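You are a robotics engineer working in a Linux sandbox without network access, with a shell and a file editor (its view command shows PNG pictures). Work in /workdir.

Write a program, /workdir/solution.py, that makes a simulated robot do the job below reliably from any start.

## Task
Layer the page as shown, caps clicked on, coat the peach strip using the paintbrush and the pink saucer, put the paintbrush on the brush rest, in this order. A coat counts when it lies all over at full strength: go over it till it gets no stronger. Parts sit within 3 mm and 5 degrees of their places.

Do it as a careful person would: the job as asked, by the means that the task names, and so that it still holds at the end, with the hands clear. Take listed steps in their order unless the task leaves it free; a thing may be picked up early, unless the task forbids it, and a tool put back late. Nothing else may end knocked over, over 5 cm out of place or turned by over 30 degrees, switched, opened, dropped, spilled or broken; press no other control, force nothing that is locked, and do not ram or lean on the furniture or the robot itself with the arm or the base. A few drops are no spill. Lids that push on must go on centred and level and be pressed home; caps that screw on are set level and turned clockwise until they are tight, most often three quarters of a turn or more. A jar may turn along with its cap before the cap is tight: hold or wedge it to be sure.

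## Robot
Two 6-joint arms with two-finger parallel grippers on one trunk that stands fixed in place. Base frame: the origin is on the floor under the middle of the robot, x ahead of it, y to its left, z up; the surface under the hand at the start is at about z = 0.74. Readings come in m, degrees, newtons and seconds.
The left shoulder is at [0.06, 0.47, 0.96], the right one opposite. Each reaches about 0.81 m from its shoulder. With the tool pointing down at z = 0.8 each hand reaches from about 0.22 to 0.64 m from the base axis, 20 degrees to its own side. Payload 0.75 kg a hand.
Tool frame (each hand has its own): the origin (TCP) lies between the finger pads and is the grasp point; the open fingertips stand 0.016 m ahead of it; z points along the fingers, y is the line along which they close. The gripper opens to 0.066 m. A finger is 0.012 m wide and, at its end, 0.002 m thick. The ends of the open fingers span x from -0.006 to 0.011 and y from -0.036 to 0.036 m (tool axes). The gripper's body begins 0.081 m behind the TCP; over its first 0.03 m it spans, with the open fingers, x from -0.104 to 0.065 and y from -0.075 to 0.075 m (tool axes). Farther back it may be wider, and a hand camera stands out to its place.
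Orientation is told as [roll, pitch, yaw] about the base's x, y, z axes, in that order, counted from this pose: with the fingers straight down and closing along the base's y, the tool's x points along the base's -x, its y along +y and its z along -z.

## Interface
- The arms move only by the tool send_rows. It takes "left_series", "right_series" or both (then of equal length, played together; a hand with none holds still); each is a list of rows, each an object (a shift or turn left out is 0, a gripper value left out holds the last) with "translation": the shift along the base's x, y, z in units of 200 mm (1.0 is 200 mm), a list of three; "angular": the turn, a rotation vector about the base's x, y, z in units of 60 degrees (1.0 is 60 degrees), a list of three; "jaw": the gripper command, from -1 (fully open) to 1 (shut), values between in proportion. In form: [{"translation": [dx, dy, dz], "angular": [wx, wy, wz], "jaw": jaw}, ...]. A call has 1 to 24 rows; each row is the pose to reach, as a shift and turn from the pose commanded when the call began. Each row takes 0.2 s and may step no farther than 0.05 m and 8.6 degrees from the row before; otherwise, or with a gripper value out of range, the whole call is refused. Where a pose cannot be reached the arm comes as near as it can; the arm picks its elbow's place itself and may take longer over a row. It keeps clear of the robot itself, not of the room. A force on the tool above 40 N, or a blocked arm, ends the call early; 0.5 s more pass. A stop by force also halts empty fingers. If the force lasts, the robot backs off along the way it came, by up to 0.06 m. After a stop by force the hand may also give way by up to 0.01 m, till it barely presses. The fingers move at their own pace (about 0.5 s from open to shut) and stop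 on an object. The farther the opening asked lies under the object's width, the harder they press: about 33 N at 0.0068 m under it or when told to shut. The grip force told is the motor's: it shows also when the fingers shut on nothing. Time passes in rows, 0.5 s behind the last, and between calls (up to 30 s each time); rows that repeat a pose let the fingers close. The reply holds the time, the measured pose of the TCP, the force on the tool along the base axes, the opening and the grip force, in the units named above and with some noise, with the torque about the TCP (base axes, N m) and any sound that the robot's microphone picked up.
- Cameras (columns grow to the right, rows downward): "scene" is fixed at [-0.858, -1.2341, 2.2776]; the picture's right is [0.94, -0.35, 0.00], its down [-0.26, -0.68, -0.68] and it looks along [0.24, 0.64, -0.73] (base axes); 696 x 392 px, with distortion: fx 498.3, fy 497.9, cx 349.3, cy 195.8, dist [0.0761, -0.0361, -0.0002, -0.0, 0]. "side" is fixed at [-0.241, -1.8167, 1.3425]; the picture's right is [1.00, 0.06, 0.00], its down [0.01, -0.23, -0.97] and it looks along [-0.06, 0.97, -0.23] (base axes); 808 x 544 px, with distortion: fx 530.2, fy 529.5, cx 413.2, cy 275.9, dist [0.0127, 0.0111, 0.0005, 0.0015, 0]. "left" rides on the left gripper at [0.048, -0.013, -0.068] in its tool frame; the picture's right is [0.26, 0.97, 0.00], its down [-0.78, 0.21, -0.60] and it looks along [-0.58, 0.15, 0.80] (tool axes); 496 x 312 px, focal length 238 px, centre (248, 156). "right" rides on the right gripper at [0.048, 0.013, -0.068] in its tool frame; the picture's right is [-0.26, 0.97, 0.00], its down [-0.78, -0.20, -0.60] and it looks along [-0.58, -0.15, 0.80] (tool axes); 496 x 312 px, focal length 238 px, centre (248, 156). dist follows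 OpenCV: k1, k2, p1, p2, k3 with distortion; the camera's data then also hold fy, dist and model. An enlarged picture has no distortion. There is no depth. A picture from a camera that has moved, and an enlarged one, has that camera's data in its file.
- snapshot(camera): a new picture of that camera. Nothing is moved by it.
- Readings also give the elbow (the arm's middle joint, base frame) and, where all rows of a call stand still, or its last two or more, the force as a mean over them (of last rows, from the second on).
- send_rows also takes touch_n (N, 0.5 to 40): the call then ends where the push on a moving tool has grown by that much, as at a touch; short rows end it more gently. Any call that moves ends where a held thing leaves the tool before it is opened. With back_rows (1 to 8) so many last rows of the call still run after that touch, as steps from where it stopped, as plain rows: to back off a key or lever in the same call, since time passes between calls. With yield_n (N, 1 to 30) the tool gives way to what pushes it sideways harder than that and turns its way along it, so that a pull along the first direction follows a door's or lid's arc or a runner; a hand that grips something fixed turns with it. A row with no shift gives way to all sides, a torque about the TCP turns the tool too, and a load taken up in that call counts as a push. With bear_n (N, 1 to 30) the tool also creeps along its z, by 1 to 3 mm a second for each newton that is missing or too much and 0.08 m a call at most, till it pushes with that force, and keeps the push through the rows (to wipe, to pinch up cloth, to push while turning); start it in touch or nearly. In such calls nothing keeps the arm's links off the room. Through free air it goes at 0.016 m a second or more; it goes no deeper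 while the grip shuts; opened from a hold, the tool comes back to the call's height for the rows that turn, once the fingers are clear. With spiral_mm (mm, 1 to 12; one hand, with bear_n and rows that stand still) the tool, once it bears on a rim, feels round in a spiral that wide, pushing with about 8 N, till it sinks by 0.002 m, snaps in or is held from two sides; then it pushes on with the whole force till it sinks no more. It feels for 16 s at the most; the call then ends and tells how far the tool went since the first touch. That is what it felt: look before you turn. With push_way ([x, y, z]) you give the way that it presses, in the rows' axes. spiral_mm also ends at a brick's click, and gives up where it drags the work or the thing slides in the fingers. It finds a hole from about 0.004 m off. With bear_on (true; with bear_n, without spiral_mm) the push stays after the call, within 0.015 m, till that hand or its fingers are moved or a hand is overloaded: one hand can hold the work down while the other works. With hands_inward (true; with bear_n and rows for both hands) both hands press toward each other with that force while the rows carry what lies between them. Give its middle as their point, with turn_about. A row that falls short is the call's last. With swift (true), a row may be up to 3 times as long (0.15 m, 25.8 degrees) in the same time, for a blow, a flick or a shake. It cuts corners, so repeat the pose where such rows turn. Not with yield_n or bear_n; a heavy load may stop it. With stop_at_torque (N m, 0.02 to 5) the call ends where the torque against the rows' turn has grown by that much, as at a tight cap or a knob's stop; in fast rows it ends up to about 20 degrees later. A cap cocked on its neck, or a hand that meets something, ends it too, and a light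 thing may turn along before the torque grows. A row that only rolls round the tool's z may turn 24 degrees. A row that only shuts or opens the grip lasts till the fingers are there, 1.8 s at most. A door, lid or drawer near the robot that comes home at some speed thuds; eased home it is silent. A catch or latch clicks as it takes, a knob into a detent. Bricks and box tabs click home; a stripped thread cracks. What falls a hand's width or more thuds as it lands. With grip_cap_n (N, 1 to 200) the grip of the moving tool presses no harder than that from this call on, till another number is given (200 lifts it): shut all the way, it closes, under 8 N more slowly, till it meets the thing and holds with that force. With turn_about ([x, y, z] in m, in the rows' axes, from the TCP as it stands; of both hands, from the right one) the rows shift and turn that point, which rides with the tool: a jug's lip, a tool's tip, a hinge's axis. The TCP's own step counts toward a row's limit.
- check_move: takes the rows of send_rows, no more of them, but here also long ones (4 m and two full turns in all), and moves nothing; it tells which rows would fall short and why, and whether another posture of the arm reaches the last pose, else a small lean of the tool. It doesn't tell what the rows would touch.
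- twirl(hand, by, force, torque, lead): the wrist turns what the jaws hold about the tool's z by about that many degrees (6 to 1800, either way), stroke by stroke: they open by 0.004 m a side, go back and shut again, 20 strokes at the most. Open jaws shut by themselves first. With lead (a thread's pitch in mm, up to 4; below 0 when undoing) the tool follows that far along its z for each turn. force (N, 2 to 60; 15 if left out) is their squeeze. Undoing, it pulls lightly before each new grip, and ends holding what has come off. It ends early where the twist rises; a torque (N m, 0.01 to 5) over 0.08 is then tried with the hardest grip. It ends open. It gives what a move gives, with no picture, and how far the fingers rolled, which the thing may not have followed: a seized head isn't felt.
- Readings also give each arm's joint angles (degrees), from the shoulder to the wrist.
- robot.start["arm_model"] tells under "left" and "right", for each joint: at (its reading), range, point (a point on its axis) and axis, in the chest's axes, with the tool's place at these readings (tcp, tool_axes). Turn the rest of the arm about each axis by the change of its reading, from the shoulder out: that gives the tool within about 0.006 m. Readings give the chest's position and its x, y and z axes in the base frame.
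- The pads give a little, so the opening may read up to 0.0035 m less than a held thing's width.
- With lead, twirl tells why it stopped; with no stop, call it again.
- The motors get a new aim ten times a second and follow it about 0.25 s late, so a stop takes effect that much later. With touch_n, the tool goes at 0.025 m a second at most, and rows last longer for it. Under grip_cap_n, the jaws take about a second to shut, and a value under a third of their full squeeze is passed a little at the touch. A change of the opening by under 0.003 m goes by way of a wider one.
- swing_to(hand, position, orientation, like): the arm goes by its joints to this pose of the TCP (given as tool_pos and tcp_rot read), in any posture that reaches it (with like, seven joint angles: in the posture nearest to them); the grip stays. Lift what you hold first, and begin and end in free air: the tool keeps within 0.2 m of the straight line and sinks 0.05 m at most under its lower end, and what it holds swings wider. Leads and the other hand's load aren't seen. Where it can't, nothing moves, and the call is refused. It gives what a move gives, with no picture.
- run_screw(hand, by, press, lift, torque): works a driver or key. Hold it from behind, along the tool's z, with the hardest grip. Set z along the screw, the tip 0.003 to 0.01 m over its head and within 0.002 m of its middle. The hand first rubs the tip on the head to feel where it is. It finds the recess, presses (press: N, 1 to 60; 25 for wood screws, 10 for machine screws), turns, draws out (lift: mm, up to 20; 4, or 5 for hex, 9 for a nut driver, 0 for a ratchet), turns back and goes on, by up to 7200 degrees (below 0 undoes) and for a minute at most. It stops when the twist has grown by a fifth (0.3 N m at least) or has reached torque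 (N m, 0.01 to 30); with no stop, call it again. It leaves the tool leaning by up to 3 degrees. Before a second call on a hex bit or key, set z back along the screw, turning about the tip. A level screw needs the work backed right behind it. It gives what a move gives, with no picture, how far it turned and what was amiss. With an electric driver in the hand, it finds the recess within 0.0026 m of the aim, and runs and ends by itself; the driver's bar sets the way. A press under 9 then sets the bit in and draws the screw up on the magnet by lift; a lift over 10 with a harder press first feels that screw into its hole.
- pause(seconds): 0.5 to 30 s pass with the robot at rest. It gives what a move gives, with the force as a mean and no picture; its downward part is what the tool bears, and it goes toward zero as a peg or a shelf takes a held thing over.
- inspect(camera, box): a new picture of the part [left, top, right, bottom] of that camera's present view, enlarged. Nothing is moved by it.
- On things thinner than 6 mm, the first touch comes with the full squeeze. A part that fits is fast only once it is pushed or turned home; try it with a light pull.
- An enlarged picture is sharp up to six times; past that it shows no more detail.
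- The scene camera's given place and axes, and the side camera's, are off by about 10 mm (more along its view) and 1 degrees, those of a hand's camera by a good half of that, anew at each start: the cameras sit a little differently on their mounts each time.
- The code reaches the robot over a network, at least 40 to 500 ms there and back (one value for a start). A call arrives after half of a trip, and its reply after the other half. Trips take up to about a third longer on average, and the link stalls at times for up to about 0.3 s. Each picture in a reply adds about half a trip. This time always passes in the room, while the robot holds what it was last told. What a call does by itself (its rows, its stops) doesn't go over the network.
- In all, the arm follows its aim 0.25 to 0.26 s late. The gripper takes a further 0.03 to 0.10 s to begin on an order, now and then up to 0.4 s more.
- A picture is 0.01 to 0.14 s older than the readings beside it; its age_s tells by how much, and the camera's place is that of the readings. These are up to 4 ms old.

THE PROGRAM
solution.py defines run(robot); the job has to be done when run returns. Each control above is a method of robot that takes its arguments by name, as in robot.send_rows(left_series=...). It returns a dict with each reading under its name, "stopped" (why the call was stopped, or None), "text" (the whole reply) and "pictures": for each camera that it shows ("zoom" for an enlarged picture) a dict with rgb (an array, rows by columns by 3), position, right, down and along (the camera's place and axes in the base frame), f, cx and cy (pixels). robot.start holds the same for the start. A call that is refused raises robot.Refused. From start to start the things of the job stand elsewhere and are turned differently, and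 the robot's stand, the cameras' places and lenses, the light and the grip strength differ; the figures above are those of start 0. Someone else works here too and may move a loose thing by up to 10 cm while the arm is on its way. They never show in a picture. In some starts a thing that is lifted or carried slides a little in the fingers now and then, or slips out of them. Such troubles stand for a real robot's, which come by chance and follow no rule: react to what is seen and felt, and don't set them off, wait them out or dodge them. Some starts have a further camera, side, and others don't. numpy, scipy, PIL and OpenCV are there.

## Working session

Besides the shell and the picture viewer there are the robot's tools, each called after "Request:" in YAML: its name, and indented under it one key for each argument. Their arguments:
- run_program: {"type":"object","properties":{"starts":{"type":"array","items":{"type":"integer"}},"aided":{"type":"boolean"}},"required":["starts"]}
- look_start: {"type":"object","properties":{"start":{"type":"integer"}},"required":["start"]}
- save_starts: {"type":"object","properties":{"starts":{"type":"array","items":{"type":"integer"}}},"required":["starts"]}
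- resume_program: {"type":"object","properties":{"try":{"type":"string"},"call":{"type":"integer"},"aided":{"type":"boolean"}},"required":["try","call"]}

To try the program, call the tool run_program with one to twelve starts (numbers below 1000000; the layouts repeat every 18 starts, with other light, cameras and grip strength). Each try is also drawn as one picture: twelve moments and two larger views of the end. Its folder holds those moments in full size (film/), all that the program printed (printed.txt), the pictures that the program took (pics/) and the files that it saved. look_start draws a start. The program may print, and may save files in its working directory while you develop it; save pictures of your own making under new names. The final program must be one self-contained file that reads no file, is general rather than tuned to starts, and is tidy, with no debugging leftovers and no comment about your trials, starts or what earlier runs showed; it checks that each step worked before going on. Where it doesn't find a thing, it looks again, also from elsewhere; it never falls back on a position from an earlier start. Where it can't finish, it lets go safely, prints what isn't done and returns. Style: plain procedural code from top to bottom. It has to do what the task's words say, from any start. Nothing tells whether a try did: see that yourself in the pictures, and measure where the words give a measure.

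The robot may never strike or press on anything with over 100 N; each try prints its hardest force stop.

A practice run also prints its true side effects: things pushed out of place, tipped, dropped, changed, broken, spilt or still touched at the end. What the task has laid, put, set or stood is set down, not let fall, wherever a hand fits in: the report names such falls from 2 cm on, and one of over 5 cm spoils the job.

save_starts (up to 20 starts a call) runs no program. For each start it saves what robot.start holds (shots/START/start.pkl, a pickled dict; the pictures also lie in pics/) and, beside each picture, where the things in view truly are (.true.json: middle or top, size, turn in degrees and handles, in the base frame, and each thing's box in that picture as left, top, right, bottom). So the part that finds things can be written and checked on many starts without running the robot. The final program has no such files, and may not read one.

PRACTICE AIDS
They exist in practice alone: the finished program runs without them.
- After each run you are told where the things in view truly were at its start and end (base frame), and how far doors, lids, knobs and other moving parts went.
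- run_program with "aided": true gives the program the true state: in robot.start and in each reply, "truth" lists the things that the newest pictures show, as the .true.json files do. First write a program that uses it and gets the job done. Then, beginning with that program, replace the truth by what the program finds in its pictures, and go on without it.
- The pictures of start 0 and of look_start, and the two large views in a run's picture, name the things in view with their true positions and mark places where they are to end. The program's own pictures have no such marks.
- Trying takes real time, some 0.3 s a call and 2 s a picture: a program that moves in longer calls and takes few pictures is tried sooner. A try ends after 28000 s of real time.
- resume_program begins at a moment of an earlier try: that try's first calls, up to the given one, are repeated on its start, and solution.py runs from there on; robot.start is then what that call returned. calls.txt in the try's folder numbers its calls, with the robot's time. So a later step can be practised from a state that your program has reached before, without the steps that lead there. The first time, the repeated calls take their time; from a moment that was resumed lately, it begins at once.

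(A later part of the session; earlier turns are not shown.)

View /workdir/runs/094_start122/film.png

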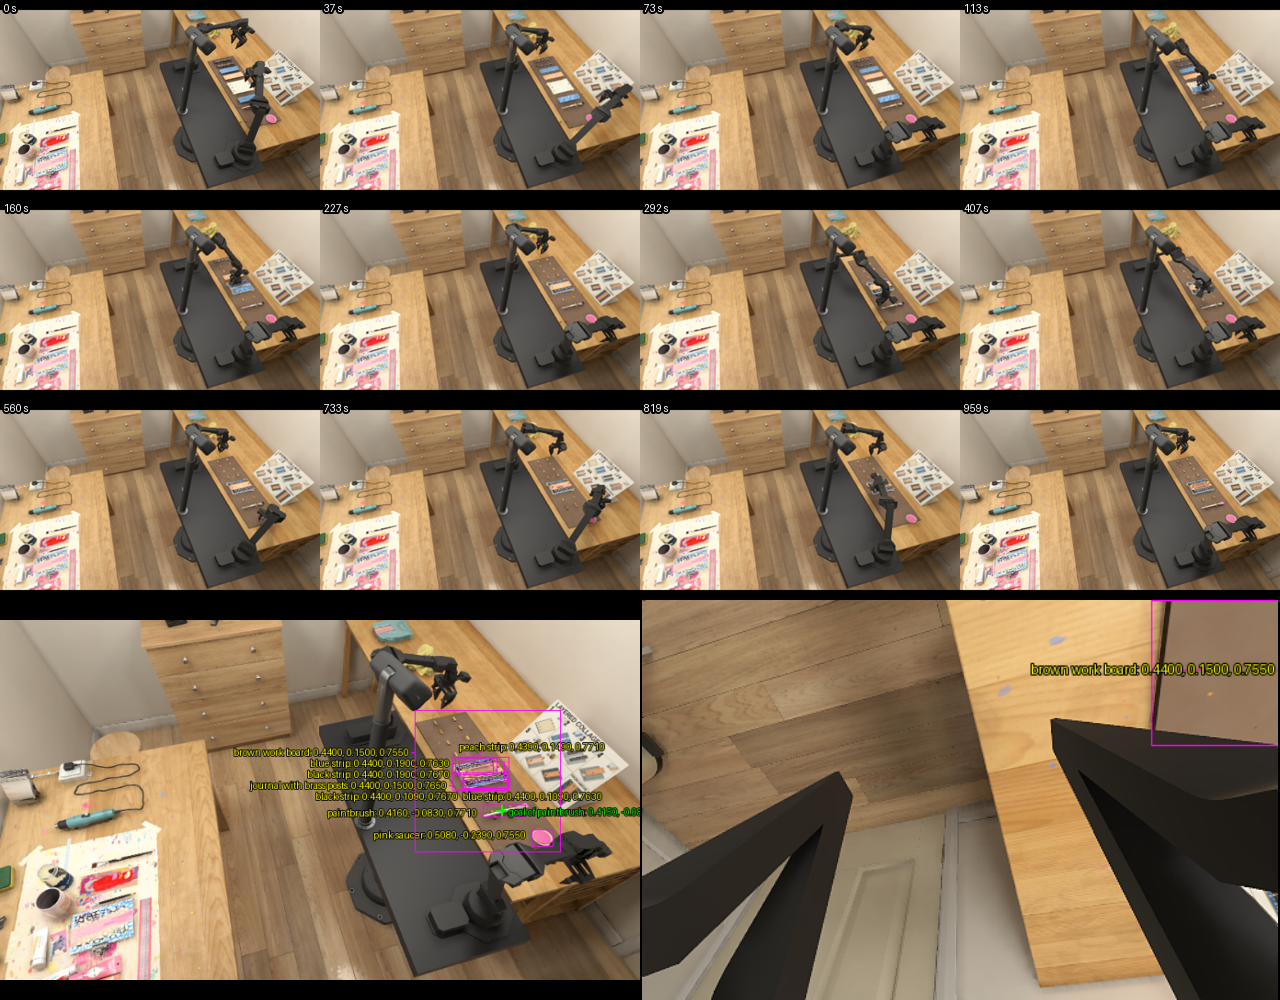

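```bash
cd /workdir && cat src/10_* src/15_* src/20_*
```

```text
"""Layer the journal page, cap its posts, coat the peach strip and lay the brush on its rest.

Places are kept in the board's frame: its origin lies on the table under the middle of the page,
x runs along the strips, away from the robot, and z up. Each arm finds this frame, and the errors
of its own joints and camera, by fitting known outlines to the pictures of its hand camera.
"""
import re
from itertools import product

import cv2
import numpy as np
from scipy.ndimage import map_coordinates, maximum_filter1d, uniform_filter1d
from scipy.spatial.transform import Rotation

MM = 0.001
DEG = np.pi / 180
UP = np.array([0.0, 0.0, 1.0])


class Record:
    """Named values."""

    def __init__(self, **values):
        vars(self).update(values)


class Trouble(Exception):
    """A step can't be done."""


class Setback(Exception):
    """A step has gone wrong and is to be begun again."""


world = Record()


# ---------------------------------------------------------------- geometry

def rx(a):
    return np.array([[1, 0, 0], [0, np.cos(a), -np.sin(a)], [0, np.sin(a), np.cos(a)]])


def ry(a):
    return np.array([[np.cos(a), 0, np.sin(a)], [0, 1, 0], [-np.sin(a), 0, np.cos(a)]])


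def rz(a):
    return np.array([[np.cos(a), -np.sin(a), 0], [np.sin(a), np.cos(a), 0], [0, 0, 1]])


def turn(vector):
    return cv2.Rodrigues(np.array(vector, float))[0]


def turn_vector(rotation):
    return Rotation.from_matrix(rotation).as_rotvec()


def pose(place=(0, 0, 0), rotation=np.eye(3)):
    result = np.eye(4)
    result[:3, :3], result[:3, 3] = rotation, place
    return result


def inverse(frame):
    return np.linalg.inv(frame)


def carry(frame, points):
    return np.asarray(points) @ frame[:3, :3].T + frame[:3, 3]


def shifted(frame, by):
    return pose(frame[:3, 3] + by, frame[:3, :3])


def nudge(six):
    return pose(six[:3], turn(six[3:]))


def difference(a, b):
    """The shift and turn from pose a to pose b, in a's axes."""
    step = inverse(a) @ b
    return np.r_[step[:3, 3], turn_vector(step[:3, :3])]


def between(a, b, step, step_turn):
    """Poses on the straight way from a (left out) to b."""
    shift, vector = b[:3, 3] - a[:3, 3], turn_vector(b[:3, :3] @ a[:3, :3].T)
    count = int(max(norm(shift) / step, norm(vector) / step_turn)) + 1
    return [pose(a[:3, 3] + shift * t, turn(vector * t) @ a[:3, :3]) for t in np.arange(1, count + 1) / count]


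def norm(vectors):
    return np.linalg.norm(vectors, axis=-1)


def spread(shift_mm, turn_deg):
    """Uncertainty of a pose, as six numbers."""
    return np.r_[np.ones(3) * shift_mm * MM, np.ones(3) * turn_deg * DEG]


def bearing(vector):
    return np.arctan2(vector[1], vector[0])


def tilt(frame):
    return np.arccos(np.clip(frame[2, 2], -1, 1))


def wrap(angle, period=2 * np.pi):
    return (angle + period / 2) % period - period / 2


# ---------------------------------------------------------------- the things

def block(size, spacing=0.02):
    """Points on the top and bottom of a box that stands on its origin."""
    xs, ys = (np.linspace(-side / 2, side / 2, 2 + int(side / spacing)) for side in size[:2])
    return np.array([(x, y, z) for x in xs for y in ys for z in (0, size[2])])


def turned(profile, sides=24):
    """Points of a round thing, from pairs of radius and height in mm."""
    angles = np.arange(sides) * 2 * np.pi / sides
    return np.array([(r * np.cos(a), r * np.sin(a), z) for r, z in profile for a in angles]) * MM


def rod(sections):
    """Points of a thing along x, from its sections: place, half width and half height in mm."""
    angles = np.arange(12) * np.pi / 6
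    return np.array([(x, wide * np.cos(a), high * np.sin(a)) for x, wide, high in sections for a in angles]) * MM


def body(kind, frame, points, **more):
    return Record(kind=kind, pose=frame, points=points, lost=False, **more)


BOARD_TOP, PAGE_TOP, LAYER = 0.009, 0.021, 0.004
POST_X, POST_Y, POST_FREE = 0.086, 0.040, 0.008
STRIP_LENGTH, ASLANT = 0.2, 13 * DEG
STRIP_WIDTH = {"blue": 0.056, "black": 0.036, "peach": 0.058}
STRIP_WARMTH = {"blue": (-2, -0.15), "black": (-0.25, 0.15), "peach": (0.03, 0.6)}
WIDTH = {"cap": 0.014, "brush": 0.0105, **STRIP_WIDTH}
NAMES = {"brush": "paintbrush", "saucer": "saucer", "cap": "cap", **{kind: kind + " strip" for kind in STRIP_WIDTH}}
SUPPLY = (("blue", -0.15), ("blue", 0.225), ("black", 0.305), ("black", 0.375), ("peach", 0.138))
LAYERS = (("blue", (-POST_Y, POST_Y)), ("black", (-POST_Y, POST_Y)), ("peach", (0.0,)))
POSTS = ((1, 1, 2), (1, -1, 2), (-1, 1, 2), (-1, -1, 2), (1, 0, 3), (-1, 0, 3))
CAP = turned(((6.8, -6), (6.8, 4.5), (6, 5.4), (4, 6.2), (1, 6.6)))
HANDLE = rod([(x, r, r) for x, r in ((-96, 3.5), (-80, 4.4), (-60, 5.3), (-40, 5.9), (-20, 6.3), (0, 6.5), (20, 6.4), (45, 5.7))])
FERRULE = rod(((58, 5.8, 5), (82, 9.4, 2.9), (95.5, 10.5, 2.3)))
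BRISTLES = rod(((96, 10.5, 2.2), (105, 11.7, 2.2), (118, 11.8, 0.5)))
BRUSH = np.vstack([HANDLE, FERRULE, BRISTLES])
BRUSH_TIP = np.array([0.118, 0, 0])
ON_REST, ON_SUPPORTS = pose([-0.024, -0.235, 0.030]), pose([-0.008, SUPPLY[0][1], 0.0265])
SAUCER = turned(((34, -6), (40, 6.5)))
POOL = turned(((33.6, 2.7),), 36)
PARTS = {"brush": (("handle", HANDLE), ("ferrule", FERRULE), ("bristles", BRISTLES)), "saucer": (("paint", POOL),)}
LEAFLET_FOOT, LEAFLET_SLOPE, LEAFLET_SIDE, LEAFLET_TOP = 0.18, 2.0, 0.36, 0.28

FINGER_TIP = np.array([[-1.2, 0, 16], [-1.2, 2, 16], [8.4, 0, 16], [8.4, 1.6, 16]]) * MM
FINGER_WAIST = np.array([[-11.4, 2.8, -12], [-11.4, 12, -12], [13.9, 2.8, -12], [13.9, 14.1, -12]]) * MM
FINGER_ROOT = np.array([[-21, 4, -36], [-21, 24, -36], [19.5, 4, -36], [19.5, 25, -36],
                        [-28, 4, -56], [-28, 27, -56], [26, 4, -56], [26, 27, -56]]) * MM
PAD_MIDDLE = 3.6 * MM
HAND_BODY = np.vstack([block((0.169, 0.15, 0.03)) + [-0.0195, 0, -0.111], block((0.13, 0.11, 0.06)) + [0, 0, -0.2],
                       block((0.02, 0.05, 0.02)) + [0.048, 0, -0.081]])

CELL, CORNER, CELLS = 0.002, np.array([-0.5, -0.9]), np.array([550, 900])
ROOMS = np.array([0, 2, 4, 6, 10, 14]) * MM


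def lay_out_board():
    world.board = body("board", pose(), block((0.3, 0.84, BOARD_TOP), 0.08))
    world.page = body("page", pose([0, -0.0015, PAGE_TOP]), block((0.21, 0.143, 0), 0.05))
    world.strips = [body(kind, pose([0, y, PAGE_TOP]), block((STRIP_LENGTH, STRIP_WIDTH[kind], LAYER), 0.012))
                    for kind, y in SUPPLY]
    world.posts = [body("post", pose([x * POST_X, y * POST_Y, PAGE_TOP + layers * LAYER]),
                        turned(((2.5, -4), (2.5, 4.5), (1, 7.6)), 12), cap=None) for x, y, layers in POSTS]
    boxes = [((0, 0), (0.214, 0.149, PAGE_TOP))]
    boxes += [(np.multiply(corner, place), size) for corner in product((-1, 1), (-1, 1))
              for place, size in (((0.088, 0.078), (0.027, 0.009, 0.017)), ((0.111, 0.056), (0.009, 0.027, 0.017)))]
    boxes += [((x, y), (0.01, STRIP_WIDTH[kind] - 0.02, PAGE_TOP)) for kind, y in SUPPLY for x in (-0.052, 0.052)]
    boxes += [((x, ON_REST[1, 3] + y), (0.011, wide, high)) for x in (-0.07, 0.02)
              for y, wide, high in ((0, 0.04, 0.025), (-0.016, 0.008, 0.033), (0.016, 0.008, 0.033))]
    world.fixtures = [body("block", pose([x, y, 0]), block(size, 1)) for (x, y), size in boxes]
    world.caps, world.brush, world.saucer = [], body("brush", ON_REST, BRUSH), body("saucer", ON_REST, SAUCER)
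    world.brush.lost = world.saucer.lost = True


def things():
    known = [world.board, *world.fixtures, *world.posts, *world.strips, *world.caps, world.brush, world.saucer]
    return [thing for thing in known if not thing.lost]


def solids(*without):
    return [thing for thing in things() if thing.kind in ("board", "block", *STRIP_WIDTH) and thing not in without]


def finger_points(width, side, *parts):
    return (np.vstack(parts) + [0, width / 2, 0]) * [1, side, 1]


def hand_points(width):
    """Points all over the hand; those far from the fingertips stand out by a margin."""
    sections = np.vstack([np.linspace(FINGER_TIP, FINGER_WAIST, 9), np.linspace(FINGER_WAIST, FINGER_ROOT[:4], 4)[1:],
                          FINGER_ROOT[None, 4:]])
    finger = np.concatenate([sections, (sections[:, :2] + sections[:, 2:]) / 2], axis=1).reshape(-1, 3)
    return np.vstack([finger_points(width, -1, finger), finger_points(width, 1, finger), HAND_BODY + [0, 0, 4 * MM]])


def cells(points):
    return np.clip(np.round((np.asarray(points)[..., :2] - CORNER) / CELL), 0, CELLS - 1).astype(np.int32)


def relief(*without, more=()):
    """Maps of how high things stand over the table, with the things widened by each of ROOMS."""
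    parts = []
    for thing in [*things(), *more]:
        if thing not in without:
            points, plan = carry(thing.pose, thing.points), thing.points[:, :2]
            aslant = thing.kind in STRIP_WIDTH and tilt(thing.pose) > DEG
            xs = np.unique(plan[:, 0]) if aslant or thing.kind == "brush" else (-1, 1)
            ys = np.unique(plan[:, 1]) if aslant else (-1, 1)
            parts += [points[((plan >= low) & (plan <= high)).all(1)]
                      for low, high in zip(product(xs[:-1], ys[:-1]), product(xs[1:], ys[1:]))]
    heights = np.zeros(CELLS, np.float32)
    for part in sorted(parts, key=lambda part: part[:, 2].max()):
        cv2.fillConvexPoly(heights, cv2.convexHull(cells(part)[:, ::-1].copy()), float(part[:, 2].max()))
    xs, ys = (CORNER[i] + CELL * np.arange(CELLS[i]) for i in (0, 1))
    leaflet = np.outer(np.clip((xs - LEAFLET_FOOT) * LEAFLET_SLOPE, 0, LEAFLET_TOP), abs(ys) < LEAFLET_SIDE)
    heights = np.maximum(heights, leaflet, dtype=np.float32)
    discs = [cv2.getStructuringElement(cv2.MORPH_ELLIPSE, (2 * round(r / CELL) + 1,) * 2) for r in ROOMS]
    return np.array([cv2.dilate(heights, disc) for disc in discs])


def height_at(heights, points):
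    at = cells(points)
    return heights[..., at[..., 0], at[..., 1]]


def height_over(heights, points):
    return points[..., 2] - height_at(heights, points)


def room(heights, points):
    """How far these points could shift sideways without meeting anything; negative where they already do."""
    return ROOMS[(height_over(heights, points) > 0).all(-1)].max(initial=-1)

# ---------------------------------------------------------------- the arms

TABLE_HEIGHT = 0.74
DOWN = np.diag([-1.0, 1.0, -1.0])
FLANGE = np.array([[0.0, 0, 1], [0, 1, 0], [-1, 0, 0]])
UPPER_ARM, FOREARM, HAND = np.hypot(0.3, 0.06), 0.3, 0.1998
LONGEST = 0.597
ELBOW_BEND = np.arctan2(0.06, 0.3)
JOINT_LOW = np.array([-170, -98, 15, -160, 14, -168]) * DEG
JOINT_HIGH = np.array([170, 69, 170, 160, 120, 168]) * DEG
FRICTION = np.array([0.14, 0.8, 0.3, 0.15, 0.2, 0.2]) * DEG
AT_REST = np.array([0, 0.4, 0, 0, 0, 0])
STIFFNESS = np.array([55, 240, 260, 45, 100, 10])
WIDEST = 0.066
HEADROOM, LOOSE_HEIGHT, HOVER = 0.012, 0.036, 0.035
TRUNK_FRONT, TRUNK_TOP = 0.18, 0.835
HEIGHT_WEIGHT = 0.55
TOUCH = 9


def hand_pose(place, yaw=0.0, pitch=0.0):
    """Fingers down, closing across the heading yaw, and leaning toward that heading by pitch."""
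    return pose(place, rz(yaw) @ ry(-pitch) @ DOWN)


def forward(side, q):
    """The tool's pose as seen from the shoulder."""
    base = rz(side * q[0])
    forearm = base @ ry(q[1] + q[2] - np.pi / 2)
    tool = forearm @ rx(side * q[3]) @ ry(q[4]) @ rx(side * q[5]) @ FLANGE
    return pose(base @ ry(q[1]) @ [0.06, 0, 0.3] + forearm[:, 0] * FOREARM + tool[:, 2] * HAND, tool)


def backward(side, tool):
    """Joint angles for a pose as seen from the shoulder; out of reach, the elbow comes out straight."""
    wrist = tool[:3, 3] - HAND * tool[:3, 2]
    bend = np.arccos(np.clip((wrist @ wrist - UPPER_ARM ** 2 - FOREARM ** 2) / (2 * UPPER_ARM * FOREARM), -1, 1))
    swing = np.arctan2(wrist[1], wrist[0])
    lean = np.arctan2(np.hypot(*wrist[:2]), wrist[2]) - ELBOW_BEND
    lean -= np.arctan2(FOREARM * np.sin(bend), UPPER_ARM + FOREARM * np.cos(bend))
    rest = (rz(swing) @ ry(lean + bend + ELBOW_BEND - np.pi / 2)).T @ tool[:3, :3] @ FLANGE.T
    return np.array([side * swing, lean, bend + ELBOW_BEND, side * np.arctan2(rest[1, 0], -rest[2, 0]),
                     np.arccos(np.clip(rest[0, 0], -1, 1)), side * np.arctan2(rest[0, 1], rest[0, 2])])


def levers(side, q):
    """How the tool shifts and turns with each joint; one row to a joint."""
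    tool = forward(side, q)
    moved = [forward(side, q + step) for step in np.eye(6) * 1e-4]
    return np.array([np.r_[m[:3, 3] - tool[:3, 3], turn_vector(m[:3, :3] @ tool[:3, :3].T)] for m in moved]) / 1e-4


def camera_pose(picture):
    axes = np.array([picture["right"], picture["down"], picture["along"]]).T
    return pose(picture["position"], Rotation.from_matrix(axes).as_matrix())


def make_arm(name, side):
    picture, base = world.robot.start["pictures"][name], np.array([0.06, -0.47 * side, 0.96])
    arm = Record(name=name, side=side, base=base, offsets=np.zeros(6), shoulder=base - TABLE_HEIGHT * UP, sightings=[],
                 command=None, seen_mount=None, jaw=WIDEST, held=None, grip=None,
                 focal=picture["f"], size=np.array(picture["rgb"].shape[1::-1]))
    arm.mount = arm.told_mount = inverse(told_pose(arm)) @ camera_pose(picture)
    return arm


def told_pose(arm):
    angles = world.reply[arm.name + "_tcp_rot"]
    return pose(world.reply[arm.name + "_tool_pos"], Rotation.from_euler("xyz", angles, degrees=True).as_matrix() @ DOWN)


def told_joints(arm):
    return backward(arm.side, shifted(told_pose(arm), -arm.base))


def tool_at(arm, q):
    """Where the tool truly is at these joint readings."""
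    return shifted(forward(arm.side, q + arm.offsets), arm.shoulder)


def joints_for(arm, tool):
    return backward(arm.side, shifted(tool, -arm.shoulder)) - arm.offsets


def where(arm):
    return tool_at(arm, told_joints(arm))


def opening(arm):
    return world.reply[arm.name + "_gripper_width"]


def push(arm):
    """The upward force on the tool."""
    return world.reply[arm.name + "_ft_force"][2]


def note(reply):
    """Keep the newest readings, and all sounds in their order."""
    world.reply = reply
    world.sounds += re.findall(r"\w+", " ".join(re.findall(r"^heard: (.*)", reply["text"], re.MULTILINE)))


def slack(arm, tool):
    """How far the joints are from their limits at this pose; negative where it can't be reached."""
    q = joints_for(arm, tool)
    wrist = norm(tool[:3, 3] - HAND * tool[:3, 2] - arm.shoulder)
    spare = min((q - JOINT_LOW).min(), (JOINT_HIGH - q).min(), (LONGEST - wrist) * 10)
    if spare > 0:
        hand = carry(shifted(forward(arm.side, q), arm.base), HAND_BODY)
        spare = min(spare, 15 * np.maximum(hand[:, 0] - TRUNK_FRONT, hand[:, 2] - TRUNK_TOP).min())
    return spare


def command_for(arm, q, way=0):
    """The command that brings the joints to q against their sag and their friction, moving that way."""
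    upper, fore = np.sin(q[1] + ELBOW_BEND), np.sin(q[1] + q[2])
    sag = np.array([0, -0.6 * upper - 0.85 * fore, -0.5 * fore, 0, -0.15, 0]) * DEG
    return shifted(forward(arm.side, q + sag + way * FRICTION), arm.base)


def swing(arm, q):
    """Go to these joint readings by an absolute move, after which the command is known exactly."""
    arm.command = command_for(arm, q)
    angles = Rotation.from_matrix(arm.command[:3, :3] @ DOWN).as_euler("xyz", degrees=True)
    try:
        note(world.robot.swing_to(hand=arm.name, position=arm.command[:3, 3].tolist(), orientation=angles.tolist(),
                                  like=np.insert(q / DEG, 2, 0).tolist()))
    except world.robot.Refused:
        arm.command = told_pose(arm)


def send(arm, commands, **options):
    """Play these commands as rows. A row that the arm falls short of is passed over."""
    shortfalls = 0
    while commands:
        rows = []
        for command in commands:
            rows += between(rows[-1] if rows else arm.command, command, 0.048, 8.3 * DEG)
        series = [{"translation": ((row[:3, 3] - arm.command[:3, 3]) / 0.2).tolist(),
                   "angular": (turn_vector(row[:3, :3] @ arm.command[:3, :3].T) / (60 * DEG)).tolist(),
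                   "jaw": 1 - 2 * arm.jaw / WIDEST} for row in rows[:24]]
        note(world.robot.send_rows(**{arm.name + "_series": series}, **options))
        stopped, short = world.reply["stopped"], re.search(r"out of reach.*?rows? (\d+)", world.reply["text"])
        arm.command, commands = rows[len(series) - 1], rows[int(short[1]) if short else 24:]
        if stopped or short:
            swing(arm, told_joints(arm))
        if arm.held and opening(arm) < WIDTH[arm.held.kind] - 0.007:
            arm.held.pose, arm.held.lost, arm.held = where(arm) @ inverse(arm.grip), True, None
            raise Setback("something has slipped from the fingers")
        shortfalls += bool(short)
        if stopped or shortfalls > 6:
            raise Setback(stopped or "the arm falls short")


def follow(arm, path, **options):
    """Run through these joint readings, one to a row, and come to rest at the last."""
    commands, last, way = [], told_joints(arm), np.zeros(6)
    for q in path:
        way = np.where(abs(q - last) > 0.02 * DEG, np.sign(q - last), way)
        commands.append(command_for(arm, q, way))
        last = q
    send(arm, commands + [commands[-1], command_for(arm, last, AT_REST)], **options)


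def move(arm, *goals, step=0.03, **options):
    """Move the tool through these poses along straight lines."""
    path, last = [], where(arm)
    for goal in goals:
        path += [joints_for(arm, tool) for tool in between(last, goal, step, 6 * DEG)]
        last = goal
    follow(arm, path, **options)


def laden_hand(arm):
    """Points all over the hand and what it holds, in the tool's frame."""
    points = hand_points(max(arm.jaw, opening(arm)))
    return np.vstack([points, carry(inverse(arm.grip), arm.held.points)]) if arm.held else points


def travel(arm, goal, step=0.035):
    """Go to goal just above all that stands in the way, turning the joints evenly."""
    heights, points = relief(arm.held)[-1].clip(LOOSE_HEIGHT) * bool(arm.sightings), laden_hand(arm)

    def lift(tool):
        return max(0, HEADROOM - height_over(heights, carry(tool, points)).min())

    start = where(arm)
    first, last = (joints_for(arm, within_reach(arm, shifted(end, lift(end) * UP))) for end in (start, goal))
    count = int(abs(last - first) @ [0.8, 0.8, 0.6, 0.4, 0.4, 0.2] / 0.008) + 2
    tools = [tool_at(arm, q) for q in np.linspace(first, last, count)]
    lifts = uniform_filter1d(maximum_filter1d([lift(tool) for tool in tools], 13), 7)
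    tools = [within_reach(arm, shifted(tool, by * UP)) for tool, by in zip(tools, lifts)]
    path = between(start, tools[0], step, 6 * DEG) + tools[:1] * int(tools[0][2, 3] > start[2, 3] + 5 * MM)
    for tool in tools[1:-1]:
        gap = difference(path[-1], tool)
        if norm(gap[:3]) > 0.8 * step or norm(gap[3:]) > 6 * DEG:
            path.append(tool)
    path += tools[-1:] * int(tools[-1][2, 3] > goal[2, 3] + 5 * MM) + tools[-1:] + between(tools[-1], goal, step, 6 * DEG)
    follow(arm, [joints_for(arm, tool) for tool in path])


def within_reach(arm, tool):
    """The pose, drawn toward the shoulder if the arm is too short for it."""
    wrist = tool[:3, 3] - HAND * tool[:3, 2] - arm.shoulder
    most = np.sqrt(max(LONGEST ** 2 - wrist[2] ** 2, 0.01))
    return shifted(tool, wrist * [1, 1, 0] * min(0, most / norm(wrist[:2]) - 1))


def park(arm):
    rest = hand_pose(arm.shoulder + [0.24, 0.02 * arm.side, 0.02])
    if norm(where(arm)[:3, 3] - rest[:3, 3]) > 0.03:
        travel(arm, rest)


def make_way(arm):
    """Send the other arm home, unless it watches this one paint."""
    if arm.held is not world.brush:
        park(world.left if arm is world.right else world.right)


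def off_by(arm, goal, points):
    """How far these points of the tool are from their places, sideways or (counting less) in height."""
    gaps = carry(goal, points) - carry(where(arm), points)
    return max(norm(gaps[:, :2]).max(), abs(gaps[:, 2]).max() * HEIGHT_WEIGHT)


def settle(arm, goal, within=0.8 * MM, points=((0, 0, 0),), tries=6):
    """Edge toward goal till these points of the tool are that near. Returns how near they are.

    The joint that lifts the upper arm sticks, so the others do the fine work. A touch ends it.
    """
    def misses(q):
        tool = tool_at(arm, q)
        return np.r_[((carry(goal, points) - carry(tool, points)) * [1, 1, HEIGHT_WEIGHT]).ravel(), difference(tool, goal)[3:] * 0.03]

    first = None
    for _ in range(tries):
        if off_by(arm, goal, points) < within or push(arm) > TOUCH:
            break
        q = told_joints(arm)
        if abs(joints_for(arm, goal) - q)[1] > 0.6 * DEG:
            move(arm, goal)
            first = None
            continue
        if first is None:
            first, change, way = backward(arm.side, shifted(arm.command, -arm.base)), np.zeros(6), np.zeros(6)
        slopes = np.array([misses(q) - misses(q + step) for step in np.diag([1, 0, 1, 1, 1, 1]) * 1e-4]).T / 1e-4
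        step = np.linalg.solve(slopes.T @ slopes + np.eye(6) * 0.03 ** 2, slopes.T @ misses(q))
        moving = abs(step) * norm(slopes.T) > 0.15 * MM
        change += moving * (step + 0.6 * FRICTION * (np.sign(step) - way))
        way = np.where(moving, np.sign(step), way)
        change[1] = -np.clip(change[2] + change[4], -0.6 * DEG, 0.6 * DEG)
        send(arm, [shifted(forward(arm.side, first + change), arm.base)])
    return off_by(arm, goal, points)


def press(arm, goal, force):
    """Go down to goal and push straight down there with about that force."""
    q = joints_for(arm, goal)
    down = -levers(arm.side, q)[:, 2]
    send(arm, [command_for(arm, q + down * force / STIFFNESS, np.sign(down) * (abs(down) > 0.05))] * 4)


def ease_off(arm):
    """Stop pushing, and stay where the hand is."""
    send(arm, [command_for(arm, told_joints(arm), AT_REST)])


def set_jaw(arm, width, force=None):
    arm.jaw = float(np.clip(width, 0, WIDEST))
    send(arm, [arm.command], **({"grip_cap_n": force} if force else {}))
    return opening(arm)
```

```bash
cd /workdir && cat src/30_* src/40_*
```

```text
# ---------------------------------------------------------------- pictures

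CUES = {"page": (0, 0, 0.7), "board": (-0.8, -0.8, 1.0), "blue": (-0.8, 0, 0.8), "peach": (0.9, 0, -0.35),
        "black": (0, -0.3, -0.7), "finger": (-0.4, -0.4, -0.2),
        "handle": (0.1, 0, 0.6), "ferrule": (0.1, 0, 0.6), "paint": (0.4, -1.0, 0.6), "bristles": (0.5, -1.0, 0.5)}


def view_of(arm, picture):
    told = camera_pose(picture) @ inverse(arm.told_mount)
    rgb = cv2.GaussianBlur(picture["rgb"].astype(np.float32), (0, 0), 0.7)
    view = Record(arm=arm, rgb=rgb, f=picture["f"], centre=np.array([picture["cx"], picture["cy"]]) - 0.5,
                  q=backward(arm.side, shifted(told, -arm.base)), width=opening(arm), cues={})
    return place_view(view)


def place_view(view):
    """Work out where the camera was, and what its own fingers hide."""
    view.tool = tool_at(view.arm, view.q)
    view.eye = view.tool @ view.arm.mount
    if view.arm.held:
        view.arm.held.pose = view.tool @ inverse(view.arm.grip)
    hidden = np.zeros(view.rgb.shape[:2], np.uint8)
    for side in (-1, 1):
        for parts in ((FINGER_TIP, FINGER_WAIST), (FINGER_WAIST, FINGER_ROOT)):
            fill(hidden, view, carry(view.tool, finger_points(view.width, side, *parts)))
    view.fingers = cv2.dilate(hidden, np.ones((7, 7))) > 0
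    return view


def look(arm, at=None, span=0.1):
    """A picture of the hand's camera; with at, one enlarged to show that span around that place."""
    if at is None:
        reply = world.robot.snapshot(camera=arm.name)
    else:
        seen = carry(inverse(where(arm) @ arm.mount), at)
        half = arm.size / 2 * np.clip(arm.focal * span / seen[2] / arm.size[0], 0.17, 1)
        middle = np.clip(arm.focal * seen[:2] / seen[2] + arm.size / 2, half, arm.size - half)
        reply = world.robot.inspect(camera=arm.name, box=[int(v) for v in np.r_[middle - half, middle + half]])
    return view_of(arm, next(iter(reply["pictures"].values())))


def project(view, points):
    seen = carry(inverse(view.eye), points)
    return view.f * seen[..., :2] / np.maximum(seen[..., 2:], MM) + view.centre


def depth(view, points):
    return (np.asarray(points) - view.eye[:3, 3]) @ view.eye[:3, 2]


def in_picture(view, pixels, margin=1):
    return ((pixels >= margin) & (pixels <= np.array(view.rgb.shape[1::-1]) - 1 - margin)).all(-1)


def sample(image, pixels, order=1):
    return map_coordinates(image, [pixels[..., 1], pixels[..., 0]], order=order, mode="nearest")


def fill(mask, view, points):
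    points = points[depth(view, points) > 0.008]
    if len(points) > 2:
        cv2.fillConvexPoly(mask, cv2.convexHull(project(view, points).round().astype(np.int32)), 1)
    return mask


def from_above(view, xs, ys, height):
    """The picture spread on a level grid (rows along x), and where it shows that level."""
    grid = np.dstack([*np.meshgrid(xs, ys, indexing="ij"), np.full((len(xs), len(ys)), height)])
    pixels = project(view, grid).astype(np.float32)
    shown = in_picture(view, pixels) & (depth(view, grid) > 0.02) & ~sample(view.fingers, pixels, 0)
    return cv2.remap(view.rgb, pixels[..., 0], pixels[..., 1], cv2.INTER_LINEAR), shown


def brassiness(rgb):
    return (rgb[..., 1] - rgb[..., 2]) / (rgb[..., 1] + 12)


def warmth(view, points):
    """How much more red than blue these points look, as far as the view shows them."""
    pixels = project(view, points)
    pixels = pixels[in_picture(view, pixels) & ~sample(view.fingers, pixels, 0) & (depth(view, points) > 0.02)]
    return np.log((sample(view.rgb[..., 0], pixels) + 5) / (sample(view.rgb[..., 2], pixels) + 5))


def cue(view, kind):
    """A picture in which things of that kind are brighter than what is around them."""
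    if kind not in view.cues:
        if kind in ("handle", "ferrule"):
            view.cues[kind] = 0.7 * view.rgb.min(-1)
        elif kind == "bristles":
            view.cues[kind] = 150 * view.rgb @ np.float32(CUES[kind]) / (view.rgb[..., 1] + 30)
        elif kind in CUES:
            view.cues[kind] = view.rgb @ np.float32(CUES[kind])
        else:
            view.cues[kind] = 100 * brassiness(view.rgb).clip(0.1, 0.52)
    return view.cues[kind]


def outline(view, points, spacing):
    """Points along the silhouette of a convex thing, with their pixels and outward normals."""
    points = points[depth(view, points) > 0.015]
    if len(points) < 4:
        return np.zeros((0, 3)), np.zeros((0, 2)), np.zeros((0, 2))
    ring = cv2.convexHull(project(view, points).astype(np.float32), returnPoints=False)[:, 0]
    corners = points[np.r_[ring, ring[0]]]
    pixels, depths = project(view, corners), depth(view, corners)
    sides = np.diff(pixels, axis=0)
    run = np.r_[0, np.cumsum(norm(sides))]
    at = np.arange(spacing / 2, run[-1], spacing)
    i = np.searchsorted(run, at) - 1
    t = ((at - run[i]) / norm(sides)[i])[:, None]
    deep = t * depths[i, None] / (t * depths[i, None] + (1 - t) * depths[i + 1, None])
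    found = pixels[i] + t * sides[i]
    keep = in_picture(view, found, 3)
    normals = sides[i, ::-1] * [1, -1] / norm(sides)[i, None]
    return (corners[i] + deep * (corners[i + 1] - corners[i]))[keep], found[keep], normals[keep]


def behind(view, points, things):
    """Which of these points lie behind the box around one of the things."""
    hidden = np.zeros(len(points), bool)
    for thing in things:
        into = inverse(thing.pose)
        eye = carry(into, view.eye[:3, 3])
        rays = carry(into, points) - eye + 1e-9
        bounds = np.array([thing.points.min(0) - [MM, MM, 0], thing.points.max(0) + [MM, MM, 0]])
        cuts = (bounds[:, None] - eye) / rays
        enter, leave = cuts.min(0).max(1), cuts.max(0).min(1)
        hidden |= (enter < leave) & (enter < 1 - 0.7 * MM / norm(rays)) & (leave > 0)
    return hidden


def trace(view, thing, frame, reach, covers):
    """Seek the thing's edges within reach (pixels) of its silhouette at that pose.

    Returns the silhouette's points, the pixels found for them, their normals and all points that were sought.
    """
    points, pixels, normals = outline(view, carry(frame, thing.points), 4)
    if thing.kind == "finger":
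        free = carry(inverse(frame), points)[:, 2] > FINGER_WAIST[0, 2] + 2 * MM
    else:
        back = carry(thing.pose @ inverse(frame), points)
        free = ~sample(view.fingers, pixels, 0) & ~behind(view, back, [c for c in covers if c is not thing])
    if thing in world.strips:
        rise = thing.points[:, 2].max() - carry(inverse(frame), points)[:, 2:]
        free &= ((pixels - project(view, points + rise * frame[:3, 2])) * normals).sum(1) < 1
    points, pixels, normals = points[free], pixels[free], normals[free]
    steps = np.arange(-reach - 1, reach + 1.1, 0.5)
    across = sample(cue(view, thing.kind), pixels[:, None] + steps[:, None] * normals[:, None])
    across = np.maximum.accumulate(across[:, ::-1], axis=1)[:, ::-1]
    if thing.kind not in CUES and reach < 6:
        across = np.minimum(across, across[:, -1:] + 22)
    drop = across[:, :-2] - across[:, 2:]
    best = drop.argmax(1) if len(drop) else np.zeros(0, int)
    i = np.flatnonzero((best > 0) & (best < drop.shape[1] - 1) & (drop.max(1, initial=0) > (4 if thing.kind in CUES else 1.5)))
    if thing.kind == "black" and len(i):
        inside = across[i, np.maximum(best[i] - 3, 0)]
        i = i[inside > np.percentile(inside, 80) - 75]
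    before, peak, after = (drop[i, best[i] + k] for k in (-1, 0, 1))
    out = steps[best[i] + 1] + 0.25 * (before - after) / (before - 2 * peak + after - 1e-6)
    return points[i], pixels[i] + out[:, None] * normals[i], normals[i], points


def align(pairs, frame, doubt, reach, covers=()):
    """Move things as one, about frame and within doubt, till their outlines fit; pairs holds (view, thing).

    Returns the move, its information matrix, and the edge points sought and those that fit, with their count and share.
    """
    moved = np.eye(4)
    for reach in [reach] + [r for r in (30, 20, 13, 9, 6, 4, 3, 2) if r <= reach]:
        traces = [(view, *trace(view, thing, moved @ thing.pose, reach, covers)) for view, thing in pairs]
        traces = [(view, carry(inverse(moved), points), *rest) for view, points, *rest in traces]
        for _ in range(4):
            misses, slopes, now = [], [], moved @ frame
            for view, points, pixels, normals, _ in traces:
                points = carry(moved, points)
                shown = project(view, points)
                inward = -((shown - view.centre) * normals).sum(1, keepdims=True)
                pull = np.hstack([view.f * normals, inward]) / depth(view, points)[:, None]
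                pull = pull @ view.eye[:3, :3].T @ now[:3, :3]
                misses.append(((pixels - shown) * normals).sum(1))
                slopes.append(np.hstack([pull, np.cross(carry(inverse(now), points), pull)]))
            misses, slopes = np.concatenate(misses), np.vstack(slopes)
            weights = 1 / (1 + (misses / (0.3 + reach / 6)) ** 2)
            information = slopes.T @ (slopes * weights[:, None])
            step = np.linalg.solve(information + np.diag(doubt ** -2),
                                   slopes.T @ (weights * misses) - difference(frame, now) / doubt ** 2)
            moved = now @ nudge(step) @ inverse(frame)
    fitting = carry(moved, np.vstack([found[1] for found in traces]))[abs(misses) < 1]
    sought = np.vstack([found[-1] for found in traces])
    return Record(moved=moved, information=information, fitting=fitting, sought=sought,
                  count=len(fitting), share=len(fitting) / max(1, len(sought)))


def locate(views, thing, frame, doubt, reach, about=None):
    """Fit one thing to the views, from that pose on. The result also holds its pose and whether it is seen there."""
    parts = [body(kind, frame, points) for kind, points in PARTS.get(thing.kind, [(thing.kind, thing.points)])]
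    pairs = [(view, part) for view in views for part in parts]
    fit = align(pairs, frame if about is None else about, doubt, reach, solids(thing))
    fit.pose, fit.seen = fit.moved @ frame, fit.count > 15 and fit.share > (0.35 if thing is world.right.held is world.brush else 0.45)
    if thing.kind in STRIP_WIDTH and thing not in (world.left.held, world.right.held):
        fitting, sought = (sum(abs(carry(inverse(fit.pose), points)[:, 0]) > STRIP_LENGTH / 2 - 0.3 * MM)
                           for points in (fit.fitting, fit.sought))
        fit.seen = fit.seen and fitting > 0.35 * sought - 3
    return fit

# ---------------------------------------------------------------- calibration

TOUR = {"left": ((-0.12, 0.36, 0.22, 0, -15), (-0.14, 0.25, 0.20, 0, -10), (-0.13, 0.10, 0.13, 35, 5), (-0.07, 0.14, 0.13, -50, 15),
                 (0.0, 0.04, 0.22, -25, 0), (-0.08, 0.02, 0.12, -45, 30), (-0.14, 0.02, 0.2, -15, -15)),
        "right": ((-0.13, -0.05, 0.22, 10, -12), (-0.13, -0.06, 0.11, -20, 5), (-0.07, -0.07, 0.12, 50, 25),
                  (0.08, -0.12, 0.2, 25, -10), (0.02, -0.26, 0.2, 80, -20), (0.08, -0.38, 0.22, 0, -20),
                  (-0.13, -0.42, 0.22, 0, -20), (-0.17, -0.47, 0.18, 60, -25), (-0.13, -0.24, 0.22, 0, -20))}


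def find_board(view):
    """Match the pattern of page and strips to the view. Returns the move from where it was expected."""
    cell = 0.005
    xs, ys = np.arange(-0.4, 0.9, cell), np.arange(-0.9, 0.9, cell)
    top, shown = from_above(view, xs, ys, PAGE_TOP)
    red, green, blue = cv2.split(cv2.blur(top, (3, 3)))
    level = np.median(green[shown]) if shown.any() else 128
    classes = np.dstack([blue - red > 8, (blue > level) & (abs(red - blue) < 0.16 * red),
                         (green < level) & (red > blue) & (red < 1.75 * blue)])
    classes = ((classes - 0.4) * shown[..., None]).astype(np.float32)
    best = (-np.inf, None)
    for yaw in np.arange(-18, 19, 3) * DEG:
        pattern = np.zeros((110, 190, 3), np.float32)
        layers = [(world.board, (0, 0, 0.4)), (world.page, (0, 1, 0))]
        for thing, weight in layers + [(s, (2 * (s.kind == "blue"), 0, 0)) for s in world.strips]:
            cells = carry(pose(rotation=rz(yaw)) @ thing.pose, thing.points)[:, 1::-1] / cell + [95, 55]
            cv2.fillConvexPoly(pattern, cv2.convexHull(cells.round().astype(np.int32)), weight)
        _, score, _, (column, row) = cv2.minMaxLoc(cv2.matchTemplate(classes, pattern, cv2.TM_CCORR))
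        if score > best[0]:
            best = (score, pose([xs[row + 55], ys[column + 95], 0], rz(yaw)))
    return best[1]


def landmarks():
    loose = (world.left.held, world.right.held)
    return [world.board, world.page] + [s for s in world.strips if s.kind != "black" and not s.lost and s not in loose]


def sight(view, reach=6, doubt=spread(3, 1), least=60):
    """Find the camera's true pose from the landmarks, and calibrate the arm anew with it."""
    fit = align([(view, thing) for thing in landmarks()], view.eye, doubt, reach, [world.board, world.page, *world.strips])
    if fit.count < least or fit.share < 0.35:
        return False
    unsure = np.linalg.inv(fit.information / 4 + np.diag(doubt ** -2))
    view.arm.sightings.append((view.q, inverse(fit.moved) @ view.eye, unsure))
    calibrate(view.arm)
    place_view(view)
    return True


def calibrate(arm):
    """Fit the joints' offsets, the shoulder's place and the camera's mount to all sightings, the newest above all."""
    weights = [np.linalg.inv(np.linalg.cholesky(unsure + np.diag(spread(0.5, 0.12) ** 2)))
               for _, _, unsure in arm.sightings[:-1]]
    weights.append(np.linalg.inv(np.linalg.cholesky(arm.sightings[-1][2] + np.diag(spread(0.15, 0.06) ** 2))))
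    height = arm.base[2] - TABLE_HEIGHT

    seen_mount, mount_weight = arm.seen_mount

    def misses(x):
        mount = seen_mount @ nudge(x[9:])
        found = [weight @ difference(eye, shifted(forward(arm.side, q + x[:6]), x[6:9]) @ mount)
                 for (q, eye, _), weight in zip(arm.sightings, weights)]
        return np.r_[np.concatenate(found), x[:6] / (3 * DEG), (x[8] - height) / 0.005, mount_weight @ x[9:]]

    x, trust = np.r_[arm.offsets, arm.shoulder, difference(seen_mount, arm.mount)], np.ones(6 * len(weights) + 13)
    for _ in range(6):
        now = misses(x)
        slopes = np.array([misses(x + step) - now for step in np.eye(len(x)) * 1e-5]).T / 1e-5
        step = np.linalg.lstsq(slopes * trust[:, None], -now * trust, rcond=None)[0]
        x = x + step
        trust[:-13] = np.repeat((1 + (misses(x)[:-13].reshape(-1, 6) ** 2).sum(1) / 20) ** -0.5, 6)
        if abs(step).max() < 1e-4 and trust.min() > 0.7:
            break
    arm.offsets, arm.shoulder, arm.mount = x[:6], x[6:9], seen_mount @ nudge(x[9:])


def fit_mount(arm, views):
    """Find where the camera sits on the hand from the outlines of the fingers at several openings."""
    best = None
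    for shift in np.vstack([np.zeros(3), np.eye(3), -np.eye(3)]) * 8 * MM:
        arm.mount = shifted(arm.told_mount, shift)
        pairs = [(place_view(view), body("finger", view.tool, finger_points(view.width, side, FINGER_TIP, FINGER_WAIST)))
                 for view in views for side in (-1, 1)]
        fit = align(pairs, views[0].eye, spread(8, 0.7), 30)
        if best is None or fit.count > best[0].count:
            best = (fit, inverse(views[0].tool) @ inverse(fit.moved) @ views[0].eye)
        if fit.share > 0.85:
            break
    fit, arm.mount = best
    arm.seen_mount = (arm.mount, np.linalg.cholesky(fit.information + np.diag(spread(8, 0.7) ** -2)).T)
    return fit.share > 0.7


def find_self(arm, view):
    """A sighting for an arm that isn't calibrated yet."""
    if arm.sightings and sight(view, 13, spread(20, 3), 80):
        return True
    view.eye = inverse(find_board(view)) @ view.eye
    return sight(view, 13, spread(30, 6), 100)


def tour(arm):
    """Views of this arm's half of the table, from several sides."""
    make_way(arm)
    arm.jaw, views = arm.jaw if arm.held else WIDEST, []
    for x, y, z, yaw, pitch in TOUR[arm.name]:
        travel(arm, within_reach(arm, hand_pose([x, y, z], yaw * DEG, pitch * DEG)))
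        views.append(look(arm))
        find_self(arm, views[-1])
    return [place_view(view) for view in views]


def calibrate_arm(arm):
    """Find the board and the arm's own errors. Returns the views taken on the way."""
    make_way(arm)
    for ahead, across in ((0.27, 0.42), (0.33, 0.42), (0.27, 0.28), (0.33, 0.55), (0.22, 0.5)):
        travel(arm, hand_pose(arm.shoulder + [ahead, across * arm.side, 0.0]))
        views = []
        for width in (0.012, 0.038, WIDEST):
            set_jaw(arm, width)
            views.append(look(arm))
        if fit_mount(arm, views) and find_self(arm, place_view(views[-1])):
            break
    else:
        raise Trouble("the %s camera doesn't find the board" % arm.name)
    views = views[-1:] + tour(arm)
    if len(arm.sightings) < 4:
        raise Trouble("the %s camera loses sight of the board" % arm.name)
    page = carry(world.page.pose, 0.8 * world.page.points)
    arm.white = np.median(np.concatenate([warmth(place_view(view), page) for view in views]))
    return views
```

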